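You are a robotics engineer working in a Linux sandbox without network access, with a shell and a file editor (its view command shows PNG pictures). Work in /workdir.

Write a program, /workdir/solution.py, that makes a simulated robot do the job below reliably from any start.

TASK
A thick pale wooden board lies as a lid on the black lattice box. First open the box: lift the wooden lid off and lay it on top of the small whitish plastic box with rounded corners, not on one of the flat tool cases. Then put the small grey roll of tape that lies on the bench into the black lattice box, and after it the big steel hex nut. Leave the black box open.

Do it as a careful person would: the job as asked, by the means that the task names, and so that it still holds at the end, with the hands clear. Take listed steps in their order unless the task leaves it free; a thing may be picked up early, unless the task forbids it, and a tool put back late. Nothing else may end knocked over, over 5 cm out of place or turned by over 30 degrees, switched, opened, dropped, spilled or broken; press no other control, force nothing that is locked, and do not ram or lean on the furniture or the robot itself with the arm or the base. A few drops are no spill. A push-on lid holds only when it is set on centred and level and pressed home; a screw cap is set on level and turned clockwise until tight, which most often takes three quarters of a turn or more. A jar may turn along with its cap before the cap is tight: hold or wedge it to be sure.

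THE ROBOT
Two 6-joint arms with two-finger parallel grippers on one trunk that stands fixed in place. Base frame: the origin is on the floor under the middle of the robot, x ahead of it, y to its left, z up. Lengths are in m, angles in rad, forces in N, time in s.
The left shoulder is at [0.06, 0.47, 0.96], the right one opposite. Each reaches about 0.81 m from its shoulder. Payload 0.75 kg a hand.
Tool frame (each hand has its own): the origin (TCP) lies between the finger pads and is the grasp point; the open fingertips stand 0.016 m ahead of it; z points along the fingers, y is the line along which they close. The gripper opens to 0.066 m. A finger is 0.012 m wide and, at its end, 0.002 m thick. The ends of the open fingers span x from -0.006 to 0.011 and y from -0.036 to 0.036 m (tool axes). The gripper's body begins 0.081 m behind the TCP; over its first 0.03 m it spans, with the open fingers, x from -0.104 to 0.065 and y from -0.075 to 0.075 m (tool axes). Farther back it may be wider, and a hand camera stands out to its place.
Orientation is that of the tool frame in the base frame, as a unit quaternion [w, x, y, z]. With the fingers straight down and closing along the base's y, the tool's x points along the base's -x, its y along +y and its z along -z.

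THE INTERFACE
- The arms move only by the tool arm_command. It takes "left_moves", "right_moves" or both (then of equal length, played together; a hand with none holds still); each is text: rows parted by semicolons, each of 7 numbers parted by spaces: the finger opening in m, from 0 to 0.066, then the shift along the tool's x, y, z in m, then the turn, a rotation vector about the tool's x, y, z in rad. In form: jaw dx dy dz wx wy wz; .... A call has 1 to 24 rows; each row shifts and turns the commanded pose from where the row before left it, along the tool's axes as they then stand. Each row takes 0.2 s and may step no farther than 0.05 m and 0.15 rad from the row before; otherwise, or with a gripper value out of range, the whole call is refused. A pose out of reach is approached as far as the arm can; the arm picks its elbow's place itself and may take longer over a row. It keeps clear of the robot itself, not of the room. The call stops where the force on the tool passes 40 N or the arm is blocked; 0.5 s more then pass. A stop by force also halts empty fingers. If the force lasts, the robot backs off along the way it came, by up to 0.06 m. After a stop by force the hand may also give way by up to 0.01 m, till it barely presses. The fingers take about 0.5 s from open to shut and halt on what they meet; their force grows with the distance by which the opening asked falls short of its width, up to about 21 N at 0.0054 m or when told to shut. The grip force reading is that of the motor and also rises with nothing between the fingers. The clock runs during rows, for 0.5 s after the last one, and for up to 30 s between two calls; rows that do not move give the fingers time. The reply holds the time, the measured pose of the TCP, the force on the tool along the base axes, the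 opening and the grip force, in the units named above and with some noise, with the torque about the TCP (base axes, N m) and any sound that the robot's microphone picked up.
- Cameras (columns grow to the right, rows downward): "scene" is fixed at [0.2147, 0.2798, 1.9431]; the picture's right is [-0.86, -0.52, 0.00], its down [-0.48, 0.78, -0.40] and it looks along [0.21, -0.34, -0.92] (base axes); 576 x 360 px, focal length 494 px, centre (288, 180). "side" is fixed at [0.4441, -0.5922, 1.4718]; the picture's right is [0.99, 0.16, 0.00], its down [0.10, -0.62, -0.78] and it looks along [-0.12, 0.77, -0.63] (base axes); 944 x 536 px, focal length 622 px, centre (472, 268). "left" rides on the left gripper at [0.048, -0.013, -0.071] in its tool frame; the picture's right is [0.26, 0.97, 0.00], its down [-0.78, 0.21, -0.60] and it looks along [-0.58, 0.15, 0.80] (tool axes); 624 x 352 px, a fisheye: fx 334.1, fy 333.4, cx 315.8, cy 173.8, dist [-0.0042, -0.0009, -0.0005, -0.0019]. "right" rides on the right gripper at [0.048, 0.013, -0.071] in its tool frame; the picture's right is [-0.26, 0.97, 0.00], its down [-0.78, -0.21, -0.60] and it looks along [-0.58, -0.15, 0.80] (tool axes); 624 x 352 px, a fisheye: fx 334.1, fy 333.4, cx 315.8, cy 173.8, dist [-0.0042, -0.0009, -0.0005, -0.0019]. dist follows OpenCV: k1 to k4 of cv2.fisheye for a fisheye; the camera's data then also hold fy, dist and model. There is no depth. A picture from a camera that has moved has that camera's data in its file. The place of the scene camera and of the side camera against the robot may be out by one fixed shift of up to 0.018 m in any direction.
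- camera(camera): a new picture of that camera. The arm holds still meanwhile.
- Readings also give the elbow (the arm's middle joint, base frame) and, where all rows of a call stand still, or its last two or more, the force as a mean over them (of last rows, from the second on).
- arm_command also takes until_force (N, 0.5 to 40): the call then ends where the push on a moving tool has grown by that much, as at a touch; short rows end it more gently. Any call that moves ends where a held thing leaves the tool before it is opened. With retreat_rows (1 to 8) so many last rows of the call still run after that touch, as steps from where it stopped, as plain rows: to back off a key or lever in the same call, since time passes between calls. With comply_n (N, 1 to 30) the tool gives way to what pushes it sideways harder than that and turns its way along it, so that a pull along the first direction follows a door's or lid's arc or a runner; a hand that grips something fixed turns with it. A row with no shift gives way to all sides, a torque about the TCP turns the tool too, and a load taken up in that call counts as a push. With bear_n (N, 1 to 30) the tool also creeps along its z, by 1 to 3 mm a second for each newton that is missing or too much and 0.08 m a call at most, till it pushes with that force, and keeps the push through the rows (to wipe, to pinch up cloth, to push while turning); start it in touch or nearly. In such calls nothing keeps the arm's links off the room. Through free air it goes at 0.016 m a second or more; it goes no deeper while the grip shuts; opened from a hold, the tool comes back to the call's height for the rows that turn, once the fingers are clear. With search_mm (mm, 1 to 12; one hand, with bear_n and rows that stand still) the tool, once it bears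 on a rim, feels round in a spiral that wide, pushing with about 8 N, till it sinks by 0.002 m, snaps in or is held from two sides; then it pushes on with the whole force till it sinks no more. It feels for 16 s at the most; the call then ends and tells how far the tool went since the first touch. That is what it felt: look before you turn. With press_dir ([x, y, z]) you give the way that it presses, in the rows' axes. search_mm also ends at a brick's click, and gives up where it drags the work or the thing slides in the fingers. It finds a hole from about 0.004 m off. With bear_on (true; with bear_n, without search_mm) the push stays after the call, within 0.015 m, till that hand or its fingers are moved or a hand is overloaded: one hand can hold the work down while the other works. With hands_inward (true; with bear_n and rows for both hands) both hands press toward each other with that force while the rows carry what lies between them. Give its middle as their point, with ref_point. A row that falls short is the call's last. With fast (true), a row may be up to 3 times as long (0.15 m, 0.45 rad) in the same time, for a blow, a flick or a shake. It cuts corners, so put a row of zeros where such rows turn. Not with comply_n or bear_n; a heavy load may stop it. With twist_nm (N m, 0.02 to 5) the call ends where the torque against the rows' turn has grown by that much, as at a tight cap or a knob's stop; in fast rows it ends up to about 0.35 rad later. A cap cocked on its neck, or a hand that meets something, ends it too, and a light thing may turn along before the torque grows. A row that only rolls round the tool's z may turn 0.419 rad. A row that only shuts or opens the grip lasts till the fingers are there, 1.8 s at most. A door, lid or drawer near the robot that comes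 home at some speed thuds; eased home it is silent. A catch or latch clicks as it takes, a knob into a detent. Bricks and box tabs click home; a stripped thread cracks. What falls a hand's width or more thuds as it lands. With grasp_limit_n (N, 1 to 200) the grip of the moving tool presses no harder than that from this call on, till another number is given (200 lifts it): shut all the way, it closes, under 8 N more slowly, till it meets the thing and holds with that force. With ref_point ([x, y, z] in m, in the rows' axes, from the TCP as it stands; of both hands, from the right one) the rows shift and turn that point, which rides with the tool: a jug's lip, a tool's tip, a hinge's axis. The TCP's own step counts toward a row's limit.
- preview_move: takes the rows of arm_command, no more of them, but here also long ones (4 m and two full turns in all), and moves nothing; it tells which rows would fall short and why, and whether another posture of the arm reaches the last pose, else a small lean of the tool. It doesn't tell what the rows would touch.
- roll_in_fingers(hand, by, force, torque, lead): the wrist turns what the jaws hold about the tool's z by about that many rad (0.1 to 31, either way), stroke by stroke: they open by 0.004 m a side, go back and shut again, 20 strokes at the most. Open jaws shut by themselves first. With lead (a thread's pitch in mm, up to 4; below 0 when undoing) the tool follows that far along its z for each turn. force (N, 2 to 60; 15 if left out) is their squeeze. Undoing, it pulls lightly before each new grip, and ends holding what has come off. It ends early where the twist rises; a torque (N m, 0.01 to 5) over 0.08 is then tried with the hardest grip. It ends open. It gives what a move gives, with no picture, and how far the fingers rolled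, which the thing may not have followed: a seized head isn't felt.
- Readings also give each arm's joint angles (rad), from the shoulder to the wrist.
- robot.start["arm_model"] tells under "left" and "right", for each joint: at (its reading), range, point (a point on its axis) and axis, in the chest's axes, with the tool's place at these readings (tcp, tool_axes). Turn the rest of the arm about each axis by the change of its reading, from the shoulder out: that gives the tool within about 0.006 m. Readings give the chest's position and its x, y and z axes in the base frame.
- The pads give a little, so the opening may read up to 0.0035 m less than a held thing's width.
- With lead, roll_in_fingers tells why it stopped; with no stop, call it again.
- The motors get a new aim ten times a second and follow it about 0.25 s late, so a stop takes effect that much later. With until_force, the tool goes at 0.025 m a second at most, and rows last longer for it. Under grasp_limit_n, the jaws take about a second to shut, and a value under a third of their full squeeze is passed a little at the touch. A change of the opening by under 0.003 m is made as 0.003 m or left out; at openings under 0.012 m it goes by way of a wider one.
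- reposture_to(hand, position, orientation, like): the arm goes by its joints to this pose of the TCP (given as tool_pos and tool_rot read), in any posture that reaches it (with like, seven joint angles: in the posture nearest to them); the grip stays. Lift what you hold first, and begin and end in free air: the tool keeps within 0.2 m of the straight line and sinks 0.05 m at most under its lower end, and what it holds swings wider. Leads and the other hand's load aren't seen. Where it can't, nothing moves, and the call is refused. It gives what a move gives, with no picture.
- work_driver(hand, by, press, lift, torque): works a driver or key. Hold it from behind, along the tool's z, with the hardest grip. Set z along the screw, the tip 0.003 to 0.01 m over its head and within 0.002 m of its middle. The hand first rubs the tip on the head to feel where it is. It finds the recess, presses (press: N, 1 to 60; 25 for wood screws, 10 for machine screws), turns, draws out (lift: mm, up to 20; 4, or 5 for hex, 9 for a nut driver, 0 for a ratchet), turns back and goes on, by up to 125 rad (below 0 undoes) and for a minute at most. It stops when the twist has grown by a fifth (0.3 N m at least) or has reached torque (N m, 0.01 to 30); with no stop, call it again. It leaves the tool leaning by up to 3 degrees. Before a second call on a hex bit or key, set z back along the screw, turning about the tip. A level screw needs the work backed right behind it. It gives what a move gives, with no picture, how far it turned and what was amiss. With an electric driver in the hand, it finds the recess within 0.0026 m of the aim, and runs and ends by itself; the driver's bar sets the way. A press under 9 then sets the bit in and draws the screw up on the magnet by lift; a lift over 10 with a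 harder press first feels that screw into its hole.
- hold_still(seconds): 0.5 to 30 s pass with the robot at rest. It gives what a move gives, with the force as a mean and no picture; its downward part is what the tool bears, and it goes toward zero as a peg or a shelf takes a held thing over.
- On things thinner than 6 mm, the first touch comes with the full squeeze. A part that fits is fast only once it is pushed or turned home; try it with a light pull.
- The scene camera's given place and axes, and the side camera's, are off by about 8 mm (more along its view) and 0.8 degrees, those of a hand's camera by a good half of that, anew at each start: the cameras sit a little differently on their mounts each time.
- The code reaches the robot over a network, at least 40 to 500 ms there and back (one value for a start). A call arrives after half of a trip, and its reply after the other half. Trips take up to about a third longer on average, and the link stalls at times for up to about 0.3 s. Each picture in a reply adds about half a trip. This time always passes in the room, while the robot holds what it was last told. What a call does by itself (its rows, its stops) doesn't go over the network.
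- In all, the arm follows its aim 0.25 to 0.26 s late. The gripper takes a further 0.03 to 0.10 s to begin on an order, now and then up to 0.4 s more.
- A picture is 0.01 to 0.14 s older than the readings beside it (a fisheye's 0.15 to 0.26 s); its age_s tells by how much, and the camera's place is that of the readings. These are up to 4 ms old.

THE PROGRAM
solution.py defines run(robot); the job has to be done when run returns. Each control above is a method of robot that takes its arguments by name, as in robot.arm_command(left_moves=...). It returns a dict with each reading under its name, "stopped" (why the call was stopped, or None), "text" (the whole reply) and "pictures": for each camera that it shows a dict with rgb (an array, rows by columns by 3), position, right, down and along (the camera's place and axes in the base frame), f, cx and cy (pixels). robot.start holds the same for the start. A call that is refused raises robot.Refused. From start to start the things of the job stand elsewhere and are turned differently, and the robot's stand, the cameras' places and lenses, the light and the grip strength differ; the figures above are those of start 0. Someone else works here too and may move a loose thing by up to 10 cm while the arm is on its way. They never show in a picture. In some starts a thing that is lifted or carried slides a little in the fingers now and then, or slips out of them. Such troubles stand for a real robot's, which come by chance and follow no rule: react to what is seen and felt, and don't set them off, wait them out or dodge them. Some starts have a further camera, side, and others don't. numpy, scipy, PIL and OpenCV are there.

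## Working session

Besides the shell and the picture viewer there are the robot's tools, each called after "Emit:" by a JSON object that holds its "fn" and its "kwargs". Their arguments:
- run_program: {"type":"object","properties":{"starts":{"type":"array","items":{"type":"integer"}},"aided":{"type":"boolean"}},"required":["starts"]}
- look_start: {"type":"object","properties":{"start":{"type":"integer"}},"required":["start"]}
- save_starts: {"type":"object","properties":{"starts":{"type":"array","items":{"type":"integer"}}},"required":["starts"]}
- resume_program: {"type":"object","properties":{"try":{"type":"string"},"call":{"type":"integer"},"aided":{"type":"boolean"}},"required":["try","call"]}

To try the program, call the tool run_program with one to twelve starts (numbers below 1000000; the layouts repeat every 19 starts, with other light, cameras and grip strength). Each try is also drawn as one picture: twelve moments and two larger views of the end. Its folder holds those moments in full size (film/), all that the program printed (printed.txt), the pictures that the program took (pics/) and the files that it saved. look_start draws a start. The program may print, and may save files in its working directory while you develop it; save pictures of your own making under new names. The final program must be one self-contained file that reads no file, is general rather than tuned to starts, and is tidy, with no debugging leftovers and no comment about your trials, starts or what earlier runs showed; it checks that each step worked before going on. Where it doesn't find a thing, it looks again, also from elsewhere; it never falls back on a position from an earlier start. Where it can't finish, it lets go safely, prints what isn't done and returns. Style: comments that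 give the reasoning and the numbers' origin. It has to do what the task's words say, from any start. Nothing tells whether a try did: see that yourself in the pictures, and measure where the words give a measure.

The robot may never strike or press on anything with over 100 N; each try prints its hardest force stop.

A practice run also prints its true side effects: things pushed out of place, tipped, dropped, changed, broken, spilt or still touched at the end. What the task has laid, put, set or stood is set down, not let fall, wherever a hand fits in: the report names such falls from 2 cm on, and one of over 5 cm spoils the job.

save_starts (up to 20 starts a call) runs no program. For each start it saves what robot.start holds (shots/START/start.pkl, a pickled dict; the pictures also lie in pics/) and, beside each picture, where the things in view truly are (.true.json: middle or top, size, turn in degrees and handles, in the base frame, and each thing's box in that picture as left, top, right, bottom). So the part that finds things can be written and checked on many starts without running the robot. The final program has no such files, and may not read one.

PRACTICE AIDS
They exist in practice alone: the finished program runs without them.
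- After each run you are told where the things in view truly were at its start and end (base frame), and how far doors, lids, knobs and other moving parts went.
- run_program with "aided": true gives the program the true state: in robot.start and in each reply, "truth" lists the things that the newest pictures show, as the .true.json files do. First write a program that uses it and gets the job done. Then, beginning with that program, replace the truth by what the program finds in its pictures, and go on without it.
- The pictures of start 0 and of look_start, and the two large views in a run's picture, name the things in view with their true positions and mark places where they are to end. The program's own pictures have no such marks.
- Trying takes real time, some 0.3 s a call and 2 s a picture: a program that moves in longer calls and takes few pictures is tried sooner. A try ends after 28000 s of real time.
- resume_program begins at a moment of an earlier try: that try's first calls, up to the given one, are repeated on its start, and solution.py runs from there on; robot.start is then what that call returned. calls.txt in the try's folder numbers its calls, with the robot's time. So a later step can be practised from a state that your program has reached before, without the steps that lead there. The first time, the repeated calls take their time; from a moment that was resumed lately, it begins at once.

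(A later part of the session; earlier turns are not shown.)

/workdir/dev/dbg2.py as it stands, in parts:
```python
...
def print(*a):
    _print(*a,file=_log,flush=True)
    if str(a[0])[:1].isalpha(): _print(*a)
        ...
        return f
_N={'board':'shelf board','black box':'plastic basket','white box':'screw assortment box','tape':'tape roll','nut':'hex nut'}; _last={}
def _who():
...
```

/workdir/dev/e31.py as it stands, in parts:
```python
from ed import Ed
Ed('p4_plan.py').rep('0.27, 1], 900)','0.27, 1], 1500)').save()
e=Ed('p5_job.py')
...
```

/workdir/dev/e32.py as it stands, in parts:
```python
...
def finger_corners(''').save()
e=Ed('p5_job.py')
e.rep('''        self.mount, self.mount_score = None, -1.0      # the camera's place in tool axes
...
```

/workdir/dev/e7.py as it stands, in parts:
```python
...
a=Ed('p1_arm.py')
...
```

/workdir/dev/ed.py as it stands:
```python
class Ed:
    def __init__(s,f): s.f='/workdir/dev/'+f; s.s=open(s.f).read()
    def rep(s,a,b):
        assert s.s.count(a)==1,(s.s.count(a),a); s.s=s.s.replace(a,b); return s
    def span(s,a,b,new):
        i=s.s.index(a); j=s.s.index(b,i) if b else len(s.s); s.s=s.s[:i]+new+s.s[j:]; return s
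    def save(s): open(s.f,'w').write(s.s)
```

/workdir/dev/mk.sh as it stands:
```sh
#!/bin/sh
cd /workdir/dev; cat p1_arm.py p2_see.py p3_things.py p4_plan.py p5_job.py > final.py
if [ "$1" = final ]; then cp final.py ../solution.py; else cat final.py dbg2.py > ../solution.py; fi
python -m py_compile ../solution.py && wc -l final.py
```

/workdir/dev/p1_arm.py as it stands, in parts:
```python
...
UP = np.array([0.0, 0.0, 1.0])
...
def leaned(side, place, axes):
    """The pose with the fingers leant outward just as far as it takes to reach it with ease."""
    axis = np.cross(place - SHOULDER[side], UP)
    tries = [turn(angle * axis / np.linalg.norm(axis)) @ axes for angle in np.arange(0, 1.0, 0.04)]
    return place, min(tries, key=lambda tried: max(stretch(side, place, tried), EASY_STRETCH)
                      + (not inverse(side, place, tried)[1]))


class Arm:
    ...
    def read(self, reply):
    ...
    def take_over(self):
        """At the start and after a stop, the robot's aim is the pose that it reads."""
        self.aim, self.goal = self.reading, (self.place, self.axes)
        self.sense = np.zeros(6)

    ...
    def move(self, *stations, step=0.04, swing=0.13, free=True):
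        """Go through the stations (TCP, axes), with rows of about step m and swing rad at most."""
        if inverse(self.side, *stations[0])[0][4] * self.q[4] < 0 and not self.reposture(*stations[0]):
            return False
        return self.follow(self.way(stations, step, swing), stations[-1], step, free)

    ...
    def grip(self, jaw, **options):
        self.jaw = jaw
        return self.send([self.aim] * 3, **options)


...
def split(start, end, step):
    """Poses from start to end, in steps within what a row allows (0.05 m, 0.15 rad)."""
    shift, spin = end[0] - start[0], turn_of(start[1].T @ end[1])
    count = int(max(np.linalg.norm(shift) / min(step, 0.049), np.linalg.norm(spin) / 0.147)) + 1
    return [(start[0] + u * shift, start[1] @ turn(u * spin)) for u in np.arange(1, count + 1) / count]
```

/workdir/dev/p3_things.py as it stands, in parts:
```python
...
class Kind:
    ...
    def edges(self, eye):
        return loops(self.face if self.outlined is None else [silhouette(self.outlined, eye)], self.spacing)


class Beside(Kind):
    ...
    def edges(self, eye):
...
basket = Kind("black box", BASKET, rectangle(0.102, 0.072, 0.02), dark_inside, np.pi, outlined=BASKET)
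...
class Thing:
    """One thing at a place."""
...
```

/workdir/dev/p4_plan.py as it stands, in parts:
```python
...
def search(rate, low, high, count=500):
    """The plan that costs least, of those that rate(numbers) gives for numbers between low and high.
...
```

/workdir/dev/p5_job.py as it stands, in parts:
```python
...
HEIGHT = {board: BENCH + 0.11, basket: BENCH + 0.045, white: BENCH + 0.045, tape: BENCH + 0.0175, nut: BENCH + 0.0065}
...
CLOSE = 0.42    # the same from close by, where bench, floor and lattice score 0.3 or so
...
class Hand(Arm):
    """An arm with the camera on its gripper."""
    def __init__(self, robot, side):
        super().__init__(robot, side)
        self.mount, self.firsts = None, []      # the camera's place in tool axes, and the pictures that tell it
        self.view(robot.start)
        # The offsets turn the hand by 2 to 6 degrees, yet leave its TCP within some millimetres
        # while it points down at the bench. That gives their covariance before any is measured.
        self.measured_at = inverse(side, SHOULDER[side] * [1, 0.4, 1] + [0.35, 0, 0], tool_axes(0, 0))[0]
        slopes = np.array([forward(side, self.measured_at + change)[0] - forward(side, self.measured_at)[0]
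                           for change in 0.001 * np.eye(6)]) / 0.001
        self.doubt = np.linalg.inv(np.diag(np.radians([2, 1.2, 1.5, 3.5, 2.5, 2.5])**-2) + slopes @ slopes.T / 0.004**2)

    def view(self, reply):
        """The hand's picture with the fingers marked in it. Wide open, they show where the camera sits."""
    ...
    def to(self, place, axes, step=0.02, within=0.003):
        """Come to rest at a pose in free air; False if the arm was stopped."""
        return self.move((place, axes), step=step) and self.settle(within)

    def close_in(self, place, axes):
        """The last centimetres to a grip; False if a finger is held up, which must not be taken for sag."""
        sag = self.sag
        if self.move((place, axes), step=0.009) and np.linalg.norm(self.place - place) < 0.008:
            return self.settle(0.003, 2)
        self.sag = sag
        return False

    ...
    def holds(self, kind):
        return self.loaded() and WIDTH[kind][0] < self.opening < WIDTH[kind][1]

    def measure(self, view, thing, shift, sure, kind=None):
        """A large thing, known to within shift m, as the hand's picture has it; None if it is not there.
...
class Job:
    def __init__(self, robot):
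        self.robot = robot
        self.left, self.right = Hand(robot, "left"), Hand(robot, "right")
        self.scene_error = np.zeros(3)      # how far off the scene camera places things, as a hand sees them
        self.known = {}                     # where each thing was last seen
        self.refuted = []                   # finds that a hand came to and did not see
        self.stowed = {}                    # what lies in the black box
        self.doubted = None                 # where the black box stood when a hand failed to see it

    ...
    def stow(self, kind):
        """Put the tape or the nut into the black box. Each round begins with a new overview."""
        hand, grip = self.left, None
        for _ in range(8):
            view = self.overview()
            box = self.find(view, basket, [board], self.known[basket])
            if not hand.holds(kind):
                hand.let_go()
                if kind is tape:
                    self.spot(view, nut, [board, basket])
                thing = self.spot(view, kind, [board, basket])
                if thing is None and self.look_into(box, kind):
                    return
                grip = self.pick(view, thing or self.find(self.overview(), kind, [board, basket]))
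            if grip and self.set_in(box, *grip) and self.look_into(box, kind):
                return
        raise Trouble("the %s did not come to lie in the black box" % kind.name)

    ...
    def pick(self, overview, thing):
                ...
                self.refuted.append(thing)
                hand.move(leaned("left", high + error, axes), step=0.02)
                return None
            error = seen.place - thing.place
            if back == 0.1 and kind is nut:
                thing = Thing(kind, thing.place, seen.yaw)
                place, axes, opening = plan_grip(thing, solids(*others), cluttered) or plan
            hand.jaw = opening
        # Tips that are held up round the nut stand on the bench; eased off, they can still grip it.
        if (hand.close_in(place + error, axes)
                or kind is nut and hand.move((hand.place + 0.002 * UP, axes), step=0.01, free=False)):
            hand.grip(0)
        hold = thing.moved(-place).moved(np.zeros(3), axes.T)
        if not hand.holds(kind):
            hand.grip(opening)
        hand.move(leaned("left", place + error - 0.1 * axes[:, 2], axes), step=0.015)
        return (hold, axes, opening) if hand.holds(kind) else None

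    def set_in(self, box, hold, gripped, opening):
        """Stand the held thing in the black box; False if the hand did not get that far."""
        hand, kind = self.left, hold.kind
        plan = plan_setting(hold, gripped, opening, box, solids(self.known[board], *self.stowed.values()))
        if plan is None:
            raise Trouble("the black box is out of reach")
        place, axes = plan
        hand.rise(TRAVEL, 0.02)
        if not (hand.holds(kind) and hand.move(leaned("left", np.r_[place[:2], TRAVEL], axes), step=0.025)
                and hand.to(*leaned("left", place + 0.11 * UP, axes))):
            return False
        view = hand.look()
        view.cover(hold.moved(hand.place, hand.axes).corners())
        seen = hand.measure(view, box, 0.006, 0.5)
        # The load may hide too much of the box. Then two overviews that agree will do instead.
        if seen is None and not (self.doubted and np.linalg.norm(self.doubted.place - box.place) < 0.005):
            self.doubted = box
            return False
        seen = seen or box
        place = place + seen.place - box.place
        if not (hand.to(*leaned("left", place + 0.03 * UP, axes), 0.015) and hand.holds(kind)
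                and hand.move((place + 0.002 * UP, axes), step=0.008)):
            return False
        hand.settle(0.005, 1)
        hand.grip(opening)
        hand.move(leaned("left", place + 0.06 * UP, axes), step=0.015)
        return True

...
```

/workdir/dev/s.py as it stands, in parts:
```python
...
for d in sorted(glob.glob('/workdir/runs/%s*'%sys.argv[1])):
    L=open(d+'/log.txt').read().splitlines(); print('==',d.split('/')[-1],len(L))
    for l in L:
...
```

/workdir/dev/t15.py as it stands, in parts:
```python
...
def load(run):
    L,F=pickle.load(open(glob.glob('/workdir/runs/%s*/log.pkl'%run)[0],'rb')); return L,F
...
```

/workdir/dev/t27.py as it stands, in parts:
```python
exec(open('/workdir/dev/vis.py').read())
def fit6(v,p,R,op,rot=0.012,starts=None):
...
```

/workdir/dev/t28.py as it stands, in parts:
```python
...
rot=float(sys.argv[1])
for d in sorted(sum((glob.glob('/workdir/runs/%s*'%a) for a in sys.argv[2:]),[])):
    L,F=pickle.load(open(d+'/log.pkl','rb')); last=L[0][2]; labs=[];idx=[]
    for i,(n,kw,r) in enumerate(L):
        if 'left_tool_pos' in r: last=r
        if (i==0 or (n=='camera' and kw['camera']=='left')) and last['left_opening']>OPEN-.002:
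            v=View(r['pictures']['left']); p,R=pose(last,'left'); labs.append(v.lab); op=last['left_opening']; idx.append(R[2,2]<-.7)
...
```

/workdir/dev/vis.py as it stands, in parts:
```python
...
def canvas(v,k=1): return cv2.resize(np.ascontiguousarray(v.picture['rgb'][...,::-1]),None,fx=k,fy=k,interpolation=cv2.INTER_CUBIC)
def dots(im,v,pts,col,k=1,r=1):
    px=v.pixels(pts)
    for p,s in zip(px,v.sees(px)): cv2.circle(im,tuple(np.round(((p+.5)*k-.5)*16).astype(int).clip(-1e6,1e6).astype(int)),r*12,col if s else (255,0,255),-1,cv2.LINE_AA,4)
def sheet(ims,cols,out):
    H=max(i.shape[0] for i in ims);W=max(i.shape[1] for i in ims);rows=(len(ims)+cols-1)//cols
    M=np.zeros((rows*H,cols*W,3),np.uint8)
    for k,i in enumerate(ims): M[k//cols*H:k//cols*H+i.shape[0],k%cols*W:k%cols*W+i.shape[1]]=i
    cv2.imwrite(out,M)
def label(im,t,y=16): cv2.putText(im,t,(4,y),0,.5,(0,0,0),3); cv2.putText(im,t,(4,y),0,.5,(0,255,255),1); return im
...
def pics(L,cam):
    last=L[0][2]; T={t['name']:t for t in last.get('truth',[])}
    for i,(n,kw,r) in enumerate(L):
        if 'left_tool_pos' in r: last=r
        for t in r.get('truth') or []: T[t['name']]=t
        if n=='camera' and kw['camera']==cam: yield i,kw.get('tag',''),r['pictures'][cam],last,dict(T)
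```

View /workdir/dev/m1.png

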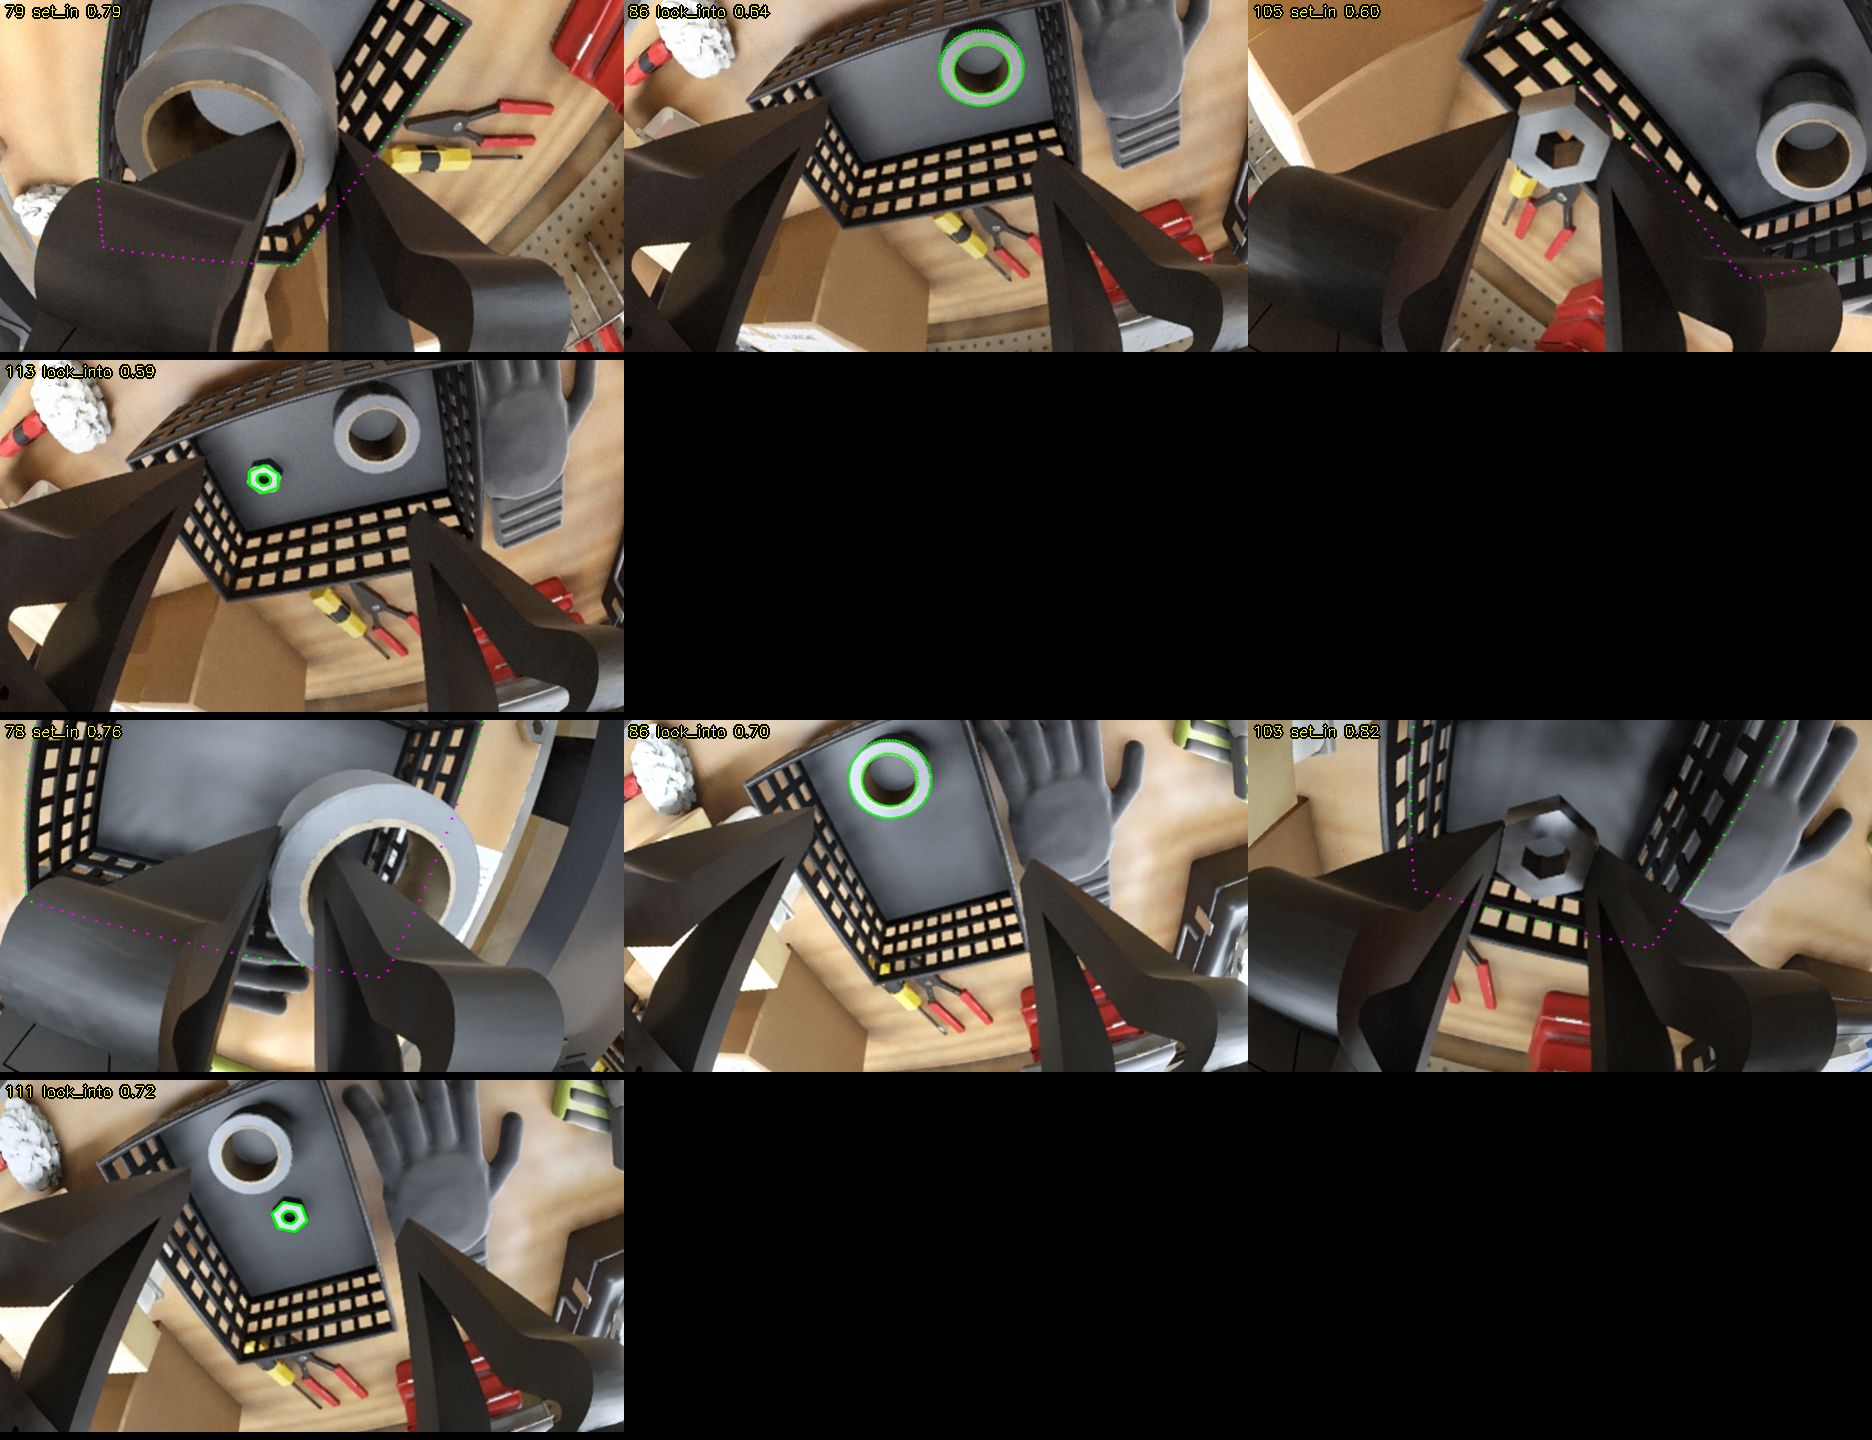

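```bash
cd /workdir/dev; cat > t29.py <<'E'
exec(open('/workdir/dev/vis.py').read())
for f in('p4_plan.py','p5_job.py'): exec(open('/workdir/dev/'+f).read())
import re,types
K=int(sys.argv[1]); ims=[]
for d in sorted(sum((glob.glob('/workdir/runs/%s*'%a) for a in sys.argv[3:]),[])):
    L,F=pickle.load(open(d+'/log.pkl','rb')); lines=open(d+'/log.txt').read().splitlines()
    h=Hand(types.SimpleNamespace(start=L[0][2]),'left'); d0=h.doubt
    off=np.zeros(6); idx=None; before={}
    for l in lines:
        m=re.match(r'\s+\[(\d+)\] (\w+)',l)
        if m: idx=int(m[1]); before[idx]=off
        m=re.search(r'off \[([^\]]*)\]',l)
        if m: off=np.radians([float(x) for x in m[1].split()])
    for i,tag,pic,last,T in pics(L,'left'):
        if tag!='set_in' or 'plastic basket' not in T: continue
        h.offset=before[i]; h.read(last); h.take_over(); h.doubt=0.1*d0; h.measured_at=h.q+1
        f=[f for f in F if f[0]==i][0]; v=h.view({'pictures':{'left':pic}}); v.clear=np.unpackbits(f[6]).reshape(v.clear.shape)
        sc=[g for g in F if g[0] is not None and g[0]<i and g[1]=='black box' and L[g[0]][1]['camera']=='scene'][-1]
        eye=sc[5]; ray=sc[7]-eye; box=Thing(basket,eye+ray*(HEIGHT[basket]-eye[2])/ray[2],np.arctan2(sc[8][1,0],sc[8][0,0]))
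        if K: v.lab=v.lab.copy(); v.lab[...,0]=cv2.morphologyEx(v.lab[...,0],cv2.MORPH_OPEN,cv2.getStructuringElement(cv2.MORPH_ELLIPSE,(K,K)))
        p0=h.place; keep=[]; me=match_edges
        def match_edges(*a): m=me(*a); keep.append((m,a)); return m
        t=h.measure(v,box,.006,.5); match_edges=me
        (n,_,s,sh),a=max(keep,key=lambda x:(x[0][2]-.3)*x[0][3]-.002*x[0][0]@x[0][0]); P,A=a[2](n)
        txt='%s %d %s step %s sc %.2f sh %.2f'%(d[-7:],i,'nut' if last['left_opening']>.02 else 'tape',np.round((h.place-p0)*1e3).astype(int),s,sh); print(txt,t and np.round((t.place-box.place)*1e3).astype(int)[:2])
        im=cv2.cvtColor((v.lab[...,0]*2.55).astype(np.uint8),8); im=cv2.addWeighted(im,.5,canvas(v),.5,0); dots(im,v,P+basket.edges((v.eye-P)@A)[0]@A.T,(0,255,0),1,2); ims.append(label(cv2.resize(im,None,fx=.64,fy=.64,interpolation=cv2.INTER_AREA),txt[4:]))
sheet(ims,5,'/workdir/dev/'+sys.argv[2])
E
python t29.py 0 m2.png 031 > o1.txt & python t29.py 35 m1.png 031 > o2.txt; wait; paste o1.txt o2.txt | column -t -s$'\t'
```

```text
bash: column: command not found
```

View /workdir/dev/m1.png

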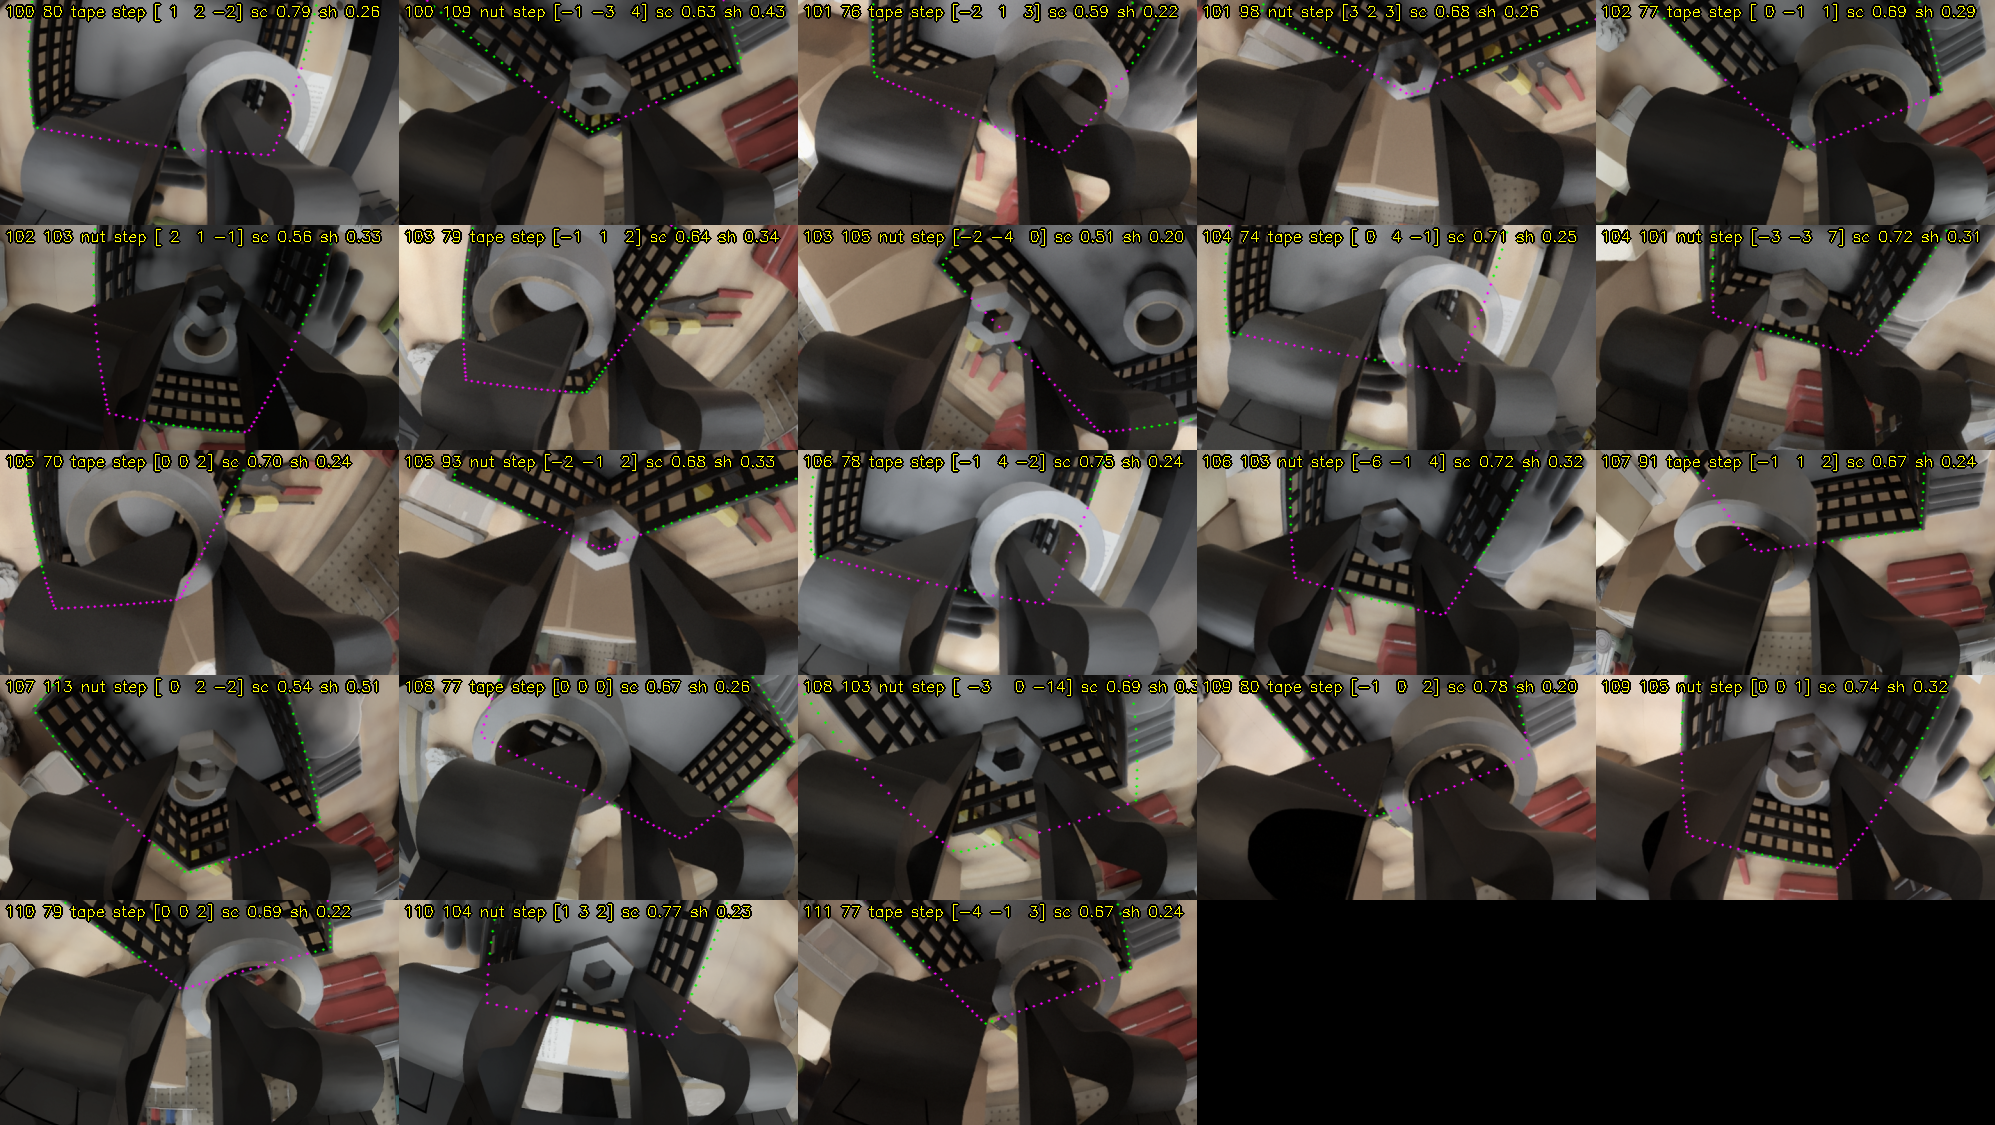

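```bash
cd /workdir/dev; paste o1.txt o2.txt | cut -c1-170; sed -i 's/p0=h.place; keep/q0=h.q; p0=h.place; keep/; s/; P,A=a\[2\](n)/; q1=h.q; h.q=q0; P,A=a[2](n); h.q=q1/' t29.py;  python t29.py 0 m2.png 030 029 028 > o1.txt & python t29.py 35 m1.png 030 029 028 > o2.txt; wait; paste o1.txt o2.txt | cut -c1-170; grep -A8 "\[103\]" ../runs/031_start108/log.txt
```

```text
tart100 80 tape step [ 1  1 -2] sc 0.84 sh 0.26 [-3  0]	tart100 80 tape step [ 1  2 -2] sc 0.79 sh 0.26 [-4 -1]
tart100 109 nut step [ 1 -6  2] sc 0.70 sh 0.41 [1 0]	tart100 109 nut step [-1 -3  4] sc 0.63 sh 0.43 [-4  2]
tart101 76 tape step [-1  0  1] sc 0.72 sh 0.23 [ 2 -1]	tart101 76 tape step [-2  1  3] sc 0.59 sh 0.22 [ 2 -1]
tart101 98 nut step [2 4 3] sc 0.79 sh 0.26 [ 2 -3]	tart101 98 nut step [3 2 3] sc 0.68 sh 0.26 [ 2 -3]
tart102 77 tape step [-1  0  0] sc 0.83 sh 0.29 [0 0]	tart102 77 tape step [ 0 -1  1] sc 0.69 sh 0.29 [2 0]
tart102 103 nut step [ 3  0 -2] sc 0.76 sh 0.33 [ 0 -1]	tart102 103 nut step [ 2  1 -1] sc 0.56 sh 0.33 [-1  0]
tart103 79 tape step [-2 -2 -1] sc 0.79 sh 0.40 [2 2]	tart103 79 tape step [-1  1  2] sc 0.64 sh 0.34 [2 0]
tart103 105 nut step [-3 -4 -1] sc 0.60 sh 0.20 [2 1]	tart103 105 nut step [-2 -4  0] sc 0.51 sh 0.20 [0 2]
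tart104 74 tape step [-2  1  1] sc 0.77 sh 0.25 [ 2 -2]	tart104 74 tape step [ 0  4 -1] sc 0.71 sh 0.25 [ 1 -2]
tart104 101 nut step [-4 -3  7] sc 0.81 sh 0.29 [4 0]	tart104 101 nut step [-3 -3  7] sc 0.72 sh 0.31 [5 0]
tart105 70 tape step [0 3 2] sc 0.79 sh 0.23 [ 1 -1]	tart105 70 tape step [0 0 2] sc 0.70 sh 0.24 [1 1]
tart105 93 nut step [-1 -1  2] sc 0.79 sh 0.33 [ 5 -3]	tart105 93 nut step [-2 -1  2] sc 0.68 sh 0.33 [ 4 -3]
tart106 78 tape step [-2  0 -2] sc 0.79 sh 0.26 [ 1 -1]	tart106 78 tape step [-1  4 -2] sc 0.75 sh 0.24 [ 2 -3]
tart106 103 nut step [-2 -4 15] sc 0.82 sh 0.32 [3 0]	tart106 103 nut step [-6 -1  4] sc 0.72 sh 0.32 [ 6 -4]
tart107 91 tape step [-1  1  1] sc 0.76 sh 0.24 [ 2 -1]	tart107 91 tape step [-1  1  2] sc 0.67 sh 0.24 [ 2 -1]
tart107 113 nut step [ 0  1 -4] sc 0.77 sh 0.49 [-1  0]	tart107 113 nut step [ 0  2 -2] sc 0.54 sh 0.51 [-5  0]
tart108 77 tape step [ 2 -3 13] sc 0.81 sh 0.25 [0 0]	tart108 77 tape step [0 0 0] sc 0.67 sh 0.26 [ 0 -2]
tart108 103 nut step [ -2   2 -17] sc 0.76 sh 0.33 [-3 -1]	tart108 103 nut step [ -3   0 -14] sc 0.69 sh 0.33 [ 0 -2]
tart109 80 tape step [-2  0  2] sc 0.80 sh 0.19 [ 2 -1]	tart109 80 tape step [-1  0  2] sc 0.78 sh 0.20 [ 1 -1]
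tart109 105 nut step [0 0 0] sc 0.76 sh 0.32 [0 0]	tart109 105 nut step [0 0 1] sc 0.74 sh 0.32 [ 0 -1]
tart110 79 tape step [-1 -1  1] sc 0.81 sh 0.22 [ 1 -1]	tart110 79 tape step [0 0 2] sc 0.69 sh 0.22 [ 1 -1]
tart110 104 nut step [0 1 0] sc 0.83 sh 0.23 [1 0]	tart110 104 nut step [1 3 2] sc 0.77 sh 0.23 [1 0]
tart111 77 tape step [-5 -1  1] sc 0.75 sh 0.23 [ 2 -1]	tart111 77 tape step [-4 -1  3] sc 0.67 sh 0.24 [ 4 -2]
start15 87 tape step [-3 -1  0] sc 0.77 sh 0.23 [ 5 -2]	start15 87 tape step [-3 -1  0] sc 0.63 sh 0.21 [ 5 -2]
start15 112 nut step [-2 -3 -1] sc 0.79 sh 0.29 [ 4 -5]	start15 112 nut step [-4 -4  2] sc 0.64 sh 0.28 [ 7 -5]
start16 75 tape step [ 1 -2  0] sc 0.77 sh 0.25 [0 2]	start16 75 tape step [ 0 -1  2] sc 0.76 sh 0.25 [0 1]
start16 98 nut step [ 0 -1 -1] sc 0.83 sh 0.35 [-1  1]	start16 98 nut step [2 0 0] sc 0.72 sh 0.36 [-1  0]
_start2 79 tape step [-1  1  2] sc 0.77 sh 0.26 [ 2 -2]	_start2 79 tape step [-1  1  3] sc 0.60 sh 0.27 [ 1 -2]
_start2 105 nut step [-2  1 -2] sc 0.81 sh 0.42 [-3 -1]	_start2 105 nut step [-2  1 -1] sc 0.72 sh 0.42 [-3 -1]
_start4 74 tape step [-1  0  0] sc 0.76 sh 0.31 [ 0 -4]	_start4 74 tape step [0 1 2] sc 0.52 sh 0.28 [ 3 -2]
_start4 95 nut step [3 2 0] sc 0.79 sh 0.27 [3 0]	_start4 95 nut step [2 1 3] sc 0.66 sh 0.28 [4 0]
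_start1 77 tape step [-1  0 -4] sc 0.87 sh 0.32 [-1  1]	_start1 77 tape step [ 0  1 -2] sc 0.73 sh 0.32 [-2  2]
_start1 101 nut step [0 0 1] sc 0.76 sh 0.34 [-1  0]	_start1 101 nut step [0 0 1] sc 0.74 sh 0.34 [-1  1]
start11 127 tape step [-1  3  2] sc 0.76 sh 0.28 [ 1 -3]	start11 127 tape step [-1  4  2] sc 0.75 sh 0.28 [ 1 -4]
start11 152 nut step [ 3  0 -1] sc 0.79 sh 0.35 [3 0]	start11 152 nut step [2 1 1] sc 0.69 sh 0.35 [-2  0]
_start3 75 tape step [ 1 -2 14] sc 0.71 sh 0.26 [-2  0]	_start3 75 tape step [-1  1  4] sc 0.62 sh 0.25 [-1 -1]
_start3 100 nut step [ 0  0 -1] sc 0.80 sh 0.28 [0 1]	_start3 100 nut step [ 0  1 -1] sc 0.73 sh 0.29 [0 1]
_start5 79 tape step [ 0 -7  0] sc 0.70 sh 0.21 [0 4]	_start5 79 tape step [1 3 2] sc 0.68 sh 0.19 [ 1 -2]
_start5 101 nut step [ 3 10 -3] sc 0.77 sh 0.35 [ 0 -6]	_start5 101 nut step [1 7 3] sc 0.65 sh 0.34 [ 5 -6]
_start8 88 tape step [0 1 0] sc 0.67 sh 0.22 [6 0]	_start8 88 tape step [2 1 2] sc 0.58 sh 0.25 [-1  1]
_start8 112 nut step [-2 -1  0] sc 0.66 sh 0.21 [1 0]	_start8 112 nut step [0 1 2] sc 0.63 sh 0.21 [2 0]
start11 80 tape step [ 0  3 -3] sc 0.75 sh 0.32 [4 0]	start11 80 tape step [-1  5 -2] sc 0.70 sh 0.29 [ 2 -4]
start11 105 nut step [-1 -1 -2] sc 0.80 sh 0.34 [3 0]	start11 105 nut step [ 1 -1 -1] sc 0.68 sh 0.34 [3 0]
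start12 70 tape step [0 0 0] sc 0.76 sh 0.14 None	start12 70 tape step [0 0 0] sc 0.72 sh 0.14 None
start12 77 tape step [0 0 0] sc 0.75 sh 0.15 None	start12 77 tape step [3 3 5] sc 0.68 sh 0.16 [ 0 -2]
start12 99 nut step [-3  0 -7] sc 0.74 sh 0.28 [1 1]	start12 99 nut step [-4  0 -4] sc 0.67 sh 0.29 [ 2 -1]
start13 76 tape step [ 0 -1 -1] sc 0.84 sh 0.36 [ 0 -2]	start13 76 tape step [ 2 -1  4] sc 0.66 sh 0.35 [ 1 -3]
start13 98 nut step [ 4  1 -1] sc 0.78 sh 0.35 [ 2 -2]	start13 98 nut step [ 3 -1  3] sc 0.69 sh 0.35 [ 3 -3]
start14 81 tape step [-3  2  2] sc 0.79 sh 0.24 [ 3 -5]	start14 81 tape step [-2  2  3] sc 0.59 sh 0.26 [ 4 -4]
start14 105 nut step [-2  5 -3] sc 0.83 sh 0.26 [ 2 -1]	start14 105 nut step [0 0 0] sc 0.43 sh 0.26 None
start17 82 tape step [1 3 0] sc 0.75 sh 0.20 [ 0 -1]	start17 82 tape step [4 2 5] sc 0.69 sh 0.17 [-2 -2]
start17 106 nut step [-1 -1 -4] sc 0.80 sh 0.31 [0 1]	start17 106 nut step [ 0  1 -2] sc 0.66 sh 0.29 [2 1]
start18 76 tape step [-3 -6 -2] sc 0.77 sh 0.27 [-4  4]	start18 76 tape step [-3 -5  0] sc 0.73 sh 0.26 [-4  3]
start18 99 nut step [2 0 0] sc 0.76 sh 0.42 [-3  2]	start18 99 nut step [ 4 -1  0] sc 0.65 sh 0.42 [-1  0]
_start6 73 tape step [-1 -1  3] sc 0.77 sh 0.29 [0 0]	_start6 73 tape step [-1  0  6] sc 0.74 sh 0.26 [ 2 -1]
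_start6 96 nut step [-1  0 -1] sc 0.76 sh 0.31 [ 2 -2]	_start6 96 nut step [-2  0  1] sc 0.67 sh 0.31 [ 2 -2]
_start7 78 tape step [ 0 -4 -3] sc 0.86 sh 0.27 [-1  2]	_start7 78 tape step [ 0 -7 -6] sc 0.74 sh 0.22 [-3  5]
_start7 105 nut step [2 1 0] sc 0.83 sh 0.33 [-1  0]	_start7 105 nut step [2 1 1] sc 0.76 sh 0.31 [-1 -1]
_start9 71 tape step [-1 -7  2] sc 0.82 sh 0.19 [-1  4]	_start9 71 tape step [-1 -7  1] sc 0.76 sh 0.19 [-1  4]
_start9 190 nut step [-3 -3 -3] sc 0.77 sh 0.46 [-6  7]	_start9 190 nut step [-3 -4 -1] sc 0.59 sh 0.46 [-3  5]
  [103] left set_in nut [547 187 912]/-69/8
      measure |n|2.6 [-1 -2] off [-0.7  0.2 -0.3  1.2  1.3  1. ] step [ -1   1 -16] as black box [511 177 870] yaw 0 tilt 2 score 0.75 share 0.33 true err [-6 -3 15] yaw 0
 224.7 set_in    l [544 182 862] err [ 0  1 -2] rot 0.3 F [ 5 -1  6] jaw 0.0255 q2 1.03
 226.8 set_in    l [543 180 837] err [ 0 -1  1] rot 0.2 F [-21  13   0] jaw 0.0255 q2 0.99
 228.2 grip 0.044 [544 180 836] opening 0.0445 force 0.0
 230.4 set_in    l [543 182 888] err [ 0  1 -6] rot 0.8 F [ 22 -13  -2] jaw 0.0445 q2 1.03
 232.5 look_into l [ 543  181 1012] err [0 0 2] rot 0.3 F [ 1  0 -7] jaw 0.0445 q2 1.03
 234.2 look_into l [ 451  219 1009] err [0 0 4] rot 0.7 F [ 17 -10   3] jaw 0.0655 q2 1.24
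  [110] left look_into nut [546 182 820]/-68/0
```

```bash
cd /workdir/dev; python - <<'E'
from ed import Ed
e=Ed('p5_job.py')
e.rep('''        seen = hand.measure(view, box, 0.006, 0.5)
''','''        # From here the lattice's holes are up to 30 pixels wide; left in, a row of them can pass for the rim.
        view.lab = cv2.morphologyEx(view.lab, cv2.MORPH_OPEN, cv2.getStructuringElement(cv2.MORPH_ELLIPSE, (35, 35)))
        seen = hand.measure(view, box, 0.006, CLOSE)
''')
e.span('''        if not (hand.to(*leaned("left", place + 0.03 * UP, axes), 0.015) and hand.holds(kind)''','''        hand.grip(opening)
        hand.move(leaned("left", place + 0.06''','''        if not (hand.close_in(*leaned("left", place + 0.025 * UP, axes)) and hand.holds(kind)
                and hand.move((place + 0.001 * UP, axes), step=0.008, free=False)):
            return False
''')
e.rep('''        if (hand.close_in(place + error, axes)
''','''        error = error - self.missed[kind] * axes[:, 2] * -1 if False else error + self.deeper[kind] * axes[:, 2]
        if (hand.close_in(place + error, axes)
''')
e.rep('''        error = error - self.missed[kind] * axes[:, 2] * -1 if False else error + self.deeper[kind] * axes[:, 2]
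''','')
e.rep('''        # Tips that are held up round the nut''','''        error = error + self.deeper[kind] * axes[:, 2]
        # Tips that are held up round the nut''')
e.rep('''        if not hand.holds(kind):
            hand.grip(opening)
''','''        if not hand.holds(kind):
            self.deeper[kind] = min(self.deeper[kind] + 0.003 * (hand.opening < 0.003), 0.009)
            hand.grip(opening)
''')
e.rep('''        self.doubted = None  ''','''        self.deeper = {tape: 0, nut: 0}     # how much deeper to reach, after fingers that shut on nothing
        self.doubted = None  ''')
e.save()
E
./mk.sh; sed -i 's/if K: v.lab=.*/if K: v.lab=cv2.morphologyEx(v.lab,cv2.MORPH_OPEN,cv2.getStructuringElement(cv2.MORPH_ELLIPSE,(K,K)))\n        if K==37: a=np.random.uniform(0,6.3); sh=np.random.uniform(.03,.1)*unit(a); box=box.moved(sh); print((sh*1e3).round(),end=" ")/; s/box,.006,.5)/box,.006,.42)/' t29.py; python t29.py 37 m1.png 031
```

```text
1386 final.py
[-45.  17.   0.] tart100 80 tape step [0 0 0] sc 0.34 sh 0.47 None
[-34.  -5.   0.] tart100 109 nut step [-11 -15   4] sc 0.62 sh 0.42 [19 -8]
[-63.  68.   0.] tart101 76 tape step [0 0 0] sc 0.21 sh 0.15 None
[ 44. -61.   0.] tart101 98 nut step [  0 -14  27] sc 0.49 sh 0.25 [-6  8]
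[-35.   8.   0.] tart102 77 tape step [2 5 1] sc 0.73 sh 0.20 [ 0 -2]
[-30.  82.   0.] tart102 103 nut step [0 0 0] sc 0.16 sh 0.31 None
[-52.  41.   0.] tart103 79 tape step [0 0 0] sc 0.00 sh 0.00 None
[-10. -93.   0.] tart103 105 nut step [0 0 0] sc 0.28 sh 0.22 None
[-12. -68.   0.] tart104 74 tape step [-10 -19  -4] sc 0.62 sh 0.24 [ 1 10]
[-45.  24.   0.] tart104 101 nut step [ 0 12  4] sc 0.64 sh 0.24 [ 8 -8]
[-56.  61.   0.] tart105 70 tape step [0 0 0] sc 0.00 sh 0.00 None
[-16.  89.   0.] tart105 93 nut step [ -1   4 -14] sc 0.47 sh 0.20 [ 1 -2]
[68. -4.  0.] tart106 78 tape step [11 -2 28] sc 0.53 sh 0.26 [-7  0]
[-51.  58.   0.] tart106 103 nut step [0 0 0] sc 0.14 sh 0.25 None
[-54.  26.   0.] tart107 91 tape step [-11   2 -30] sc 0.50 sh 0.22 [ 2 -1]
[-42. -82.   0.] tart107 113 nut step [0 0 0] sc 0.17 sh 0.23 None
[ 81. -35.   0.] tart108 77 tape step [  3 -24  32] sc 0.63 sh 0.28 [-5 13]
[67. 53.  0.] tart108 103 nut step [0 0 0] sc 0.28 sh 0.31 None
[-65.  35.   0.] tart109 80 tape step [0 0 0] sc 0.74 sh 0.12 None
[-12.  85.   0.] tart109 105 nut step [0 0 0] sc 0.23 sh 0.28 None
[-18.  36.   0.] tart110 79 tape step [12 23  2] sc 0.58 sh 0.18 [  1 -10]
[36. 54.  0.] tart110 104 nut step [0 0 0] sc 0.28 sh 0.18 None
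[-21. -44.   0.] tart111 77 tape step [0 0 0] sc 0.69 sh 0.15 None
```

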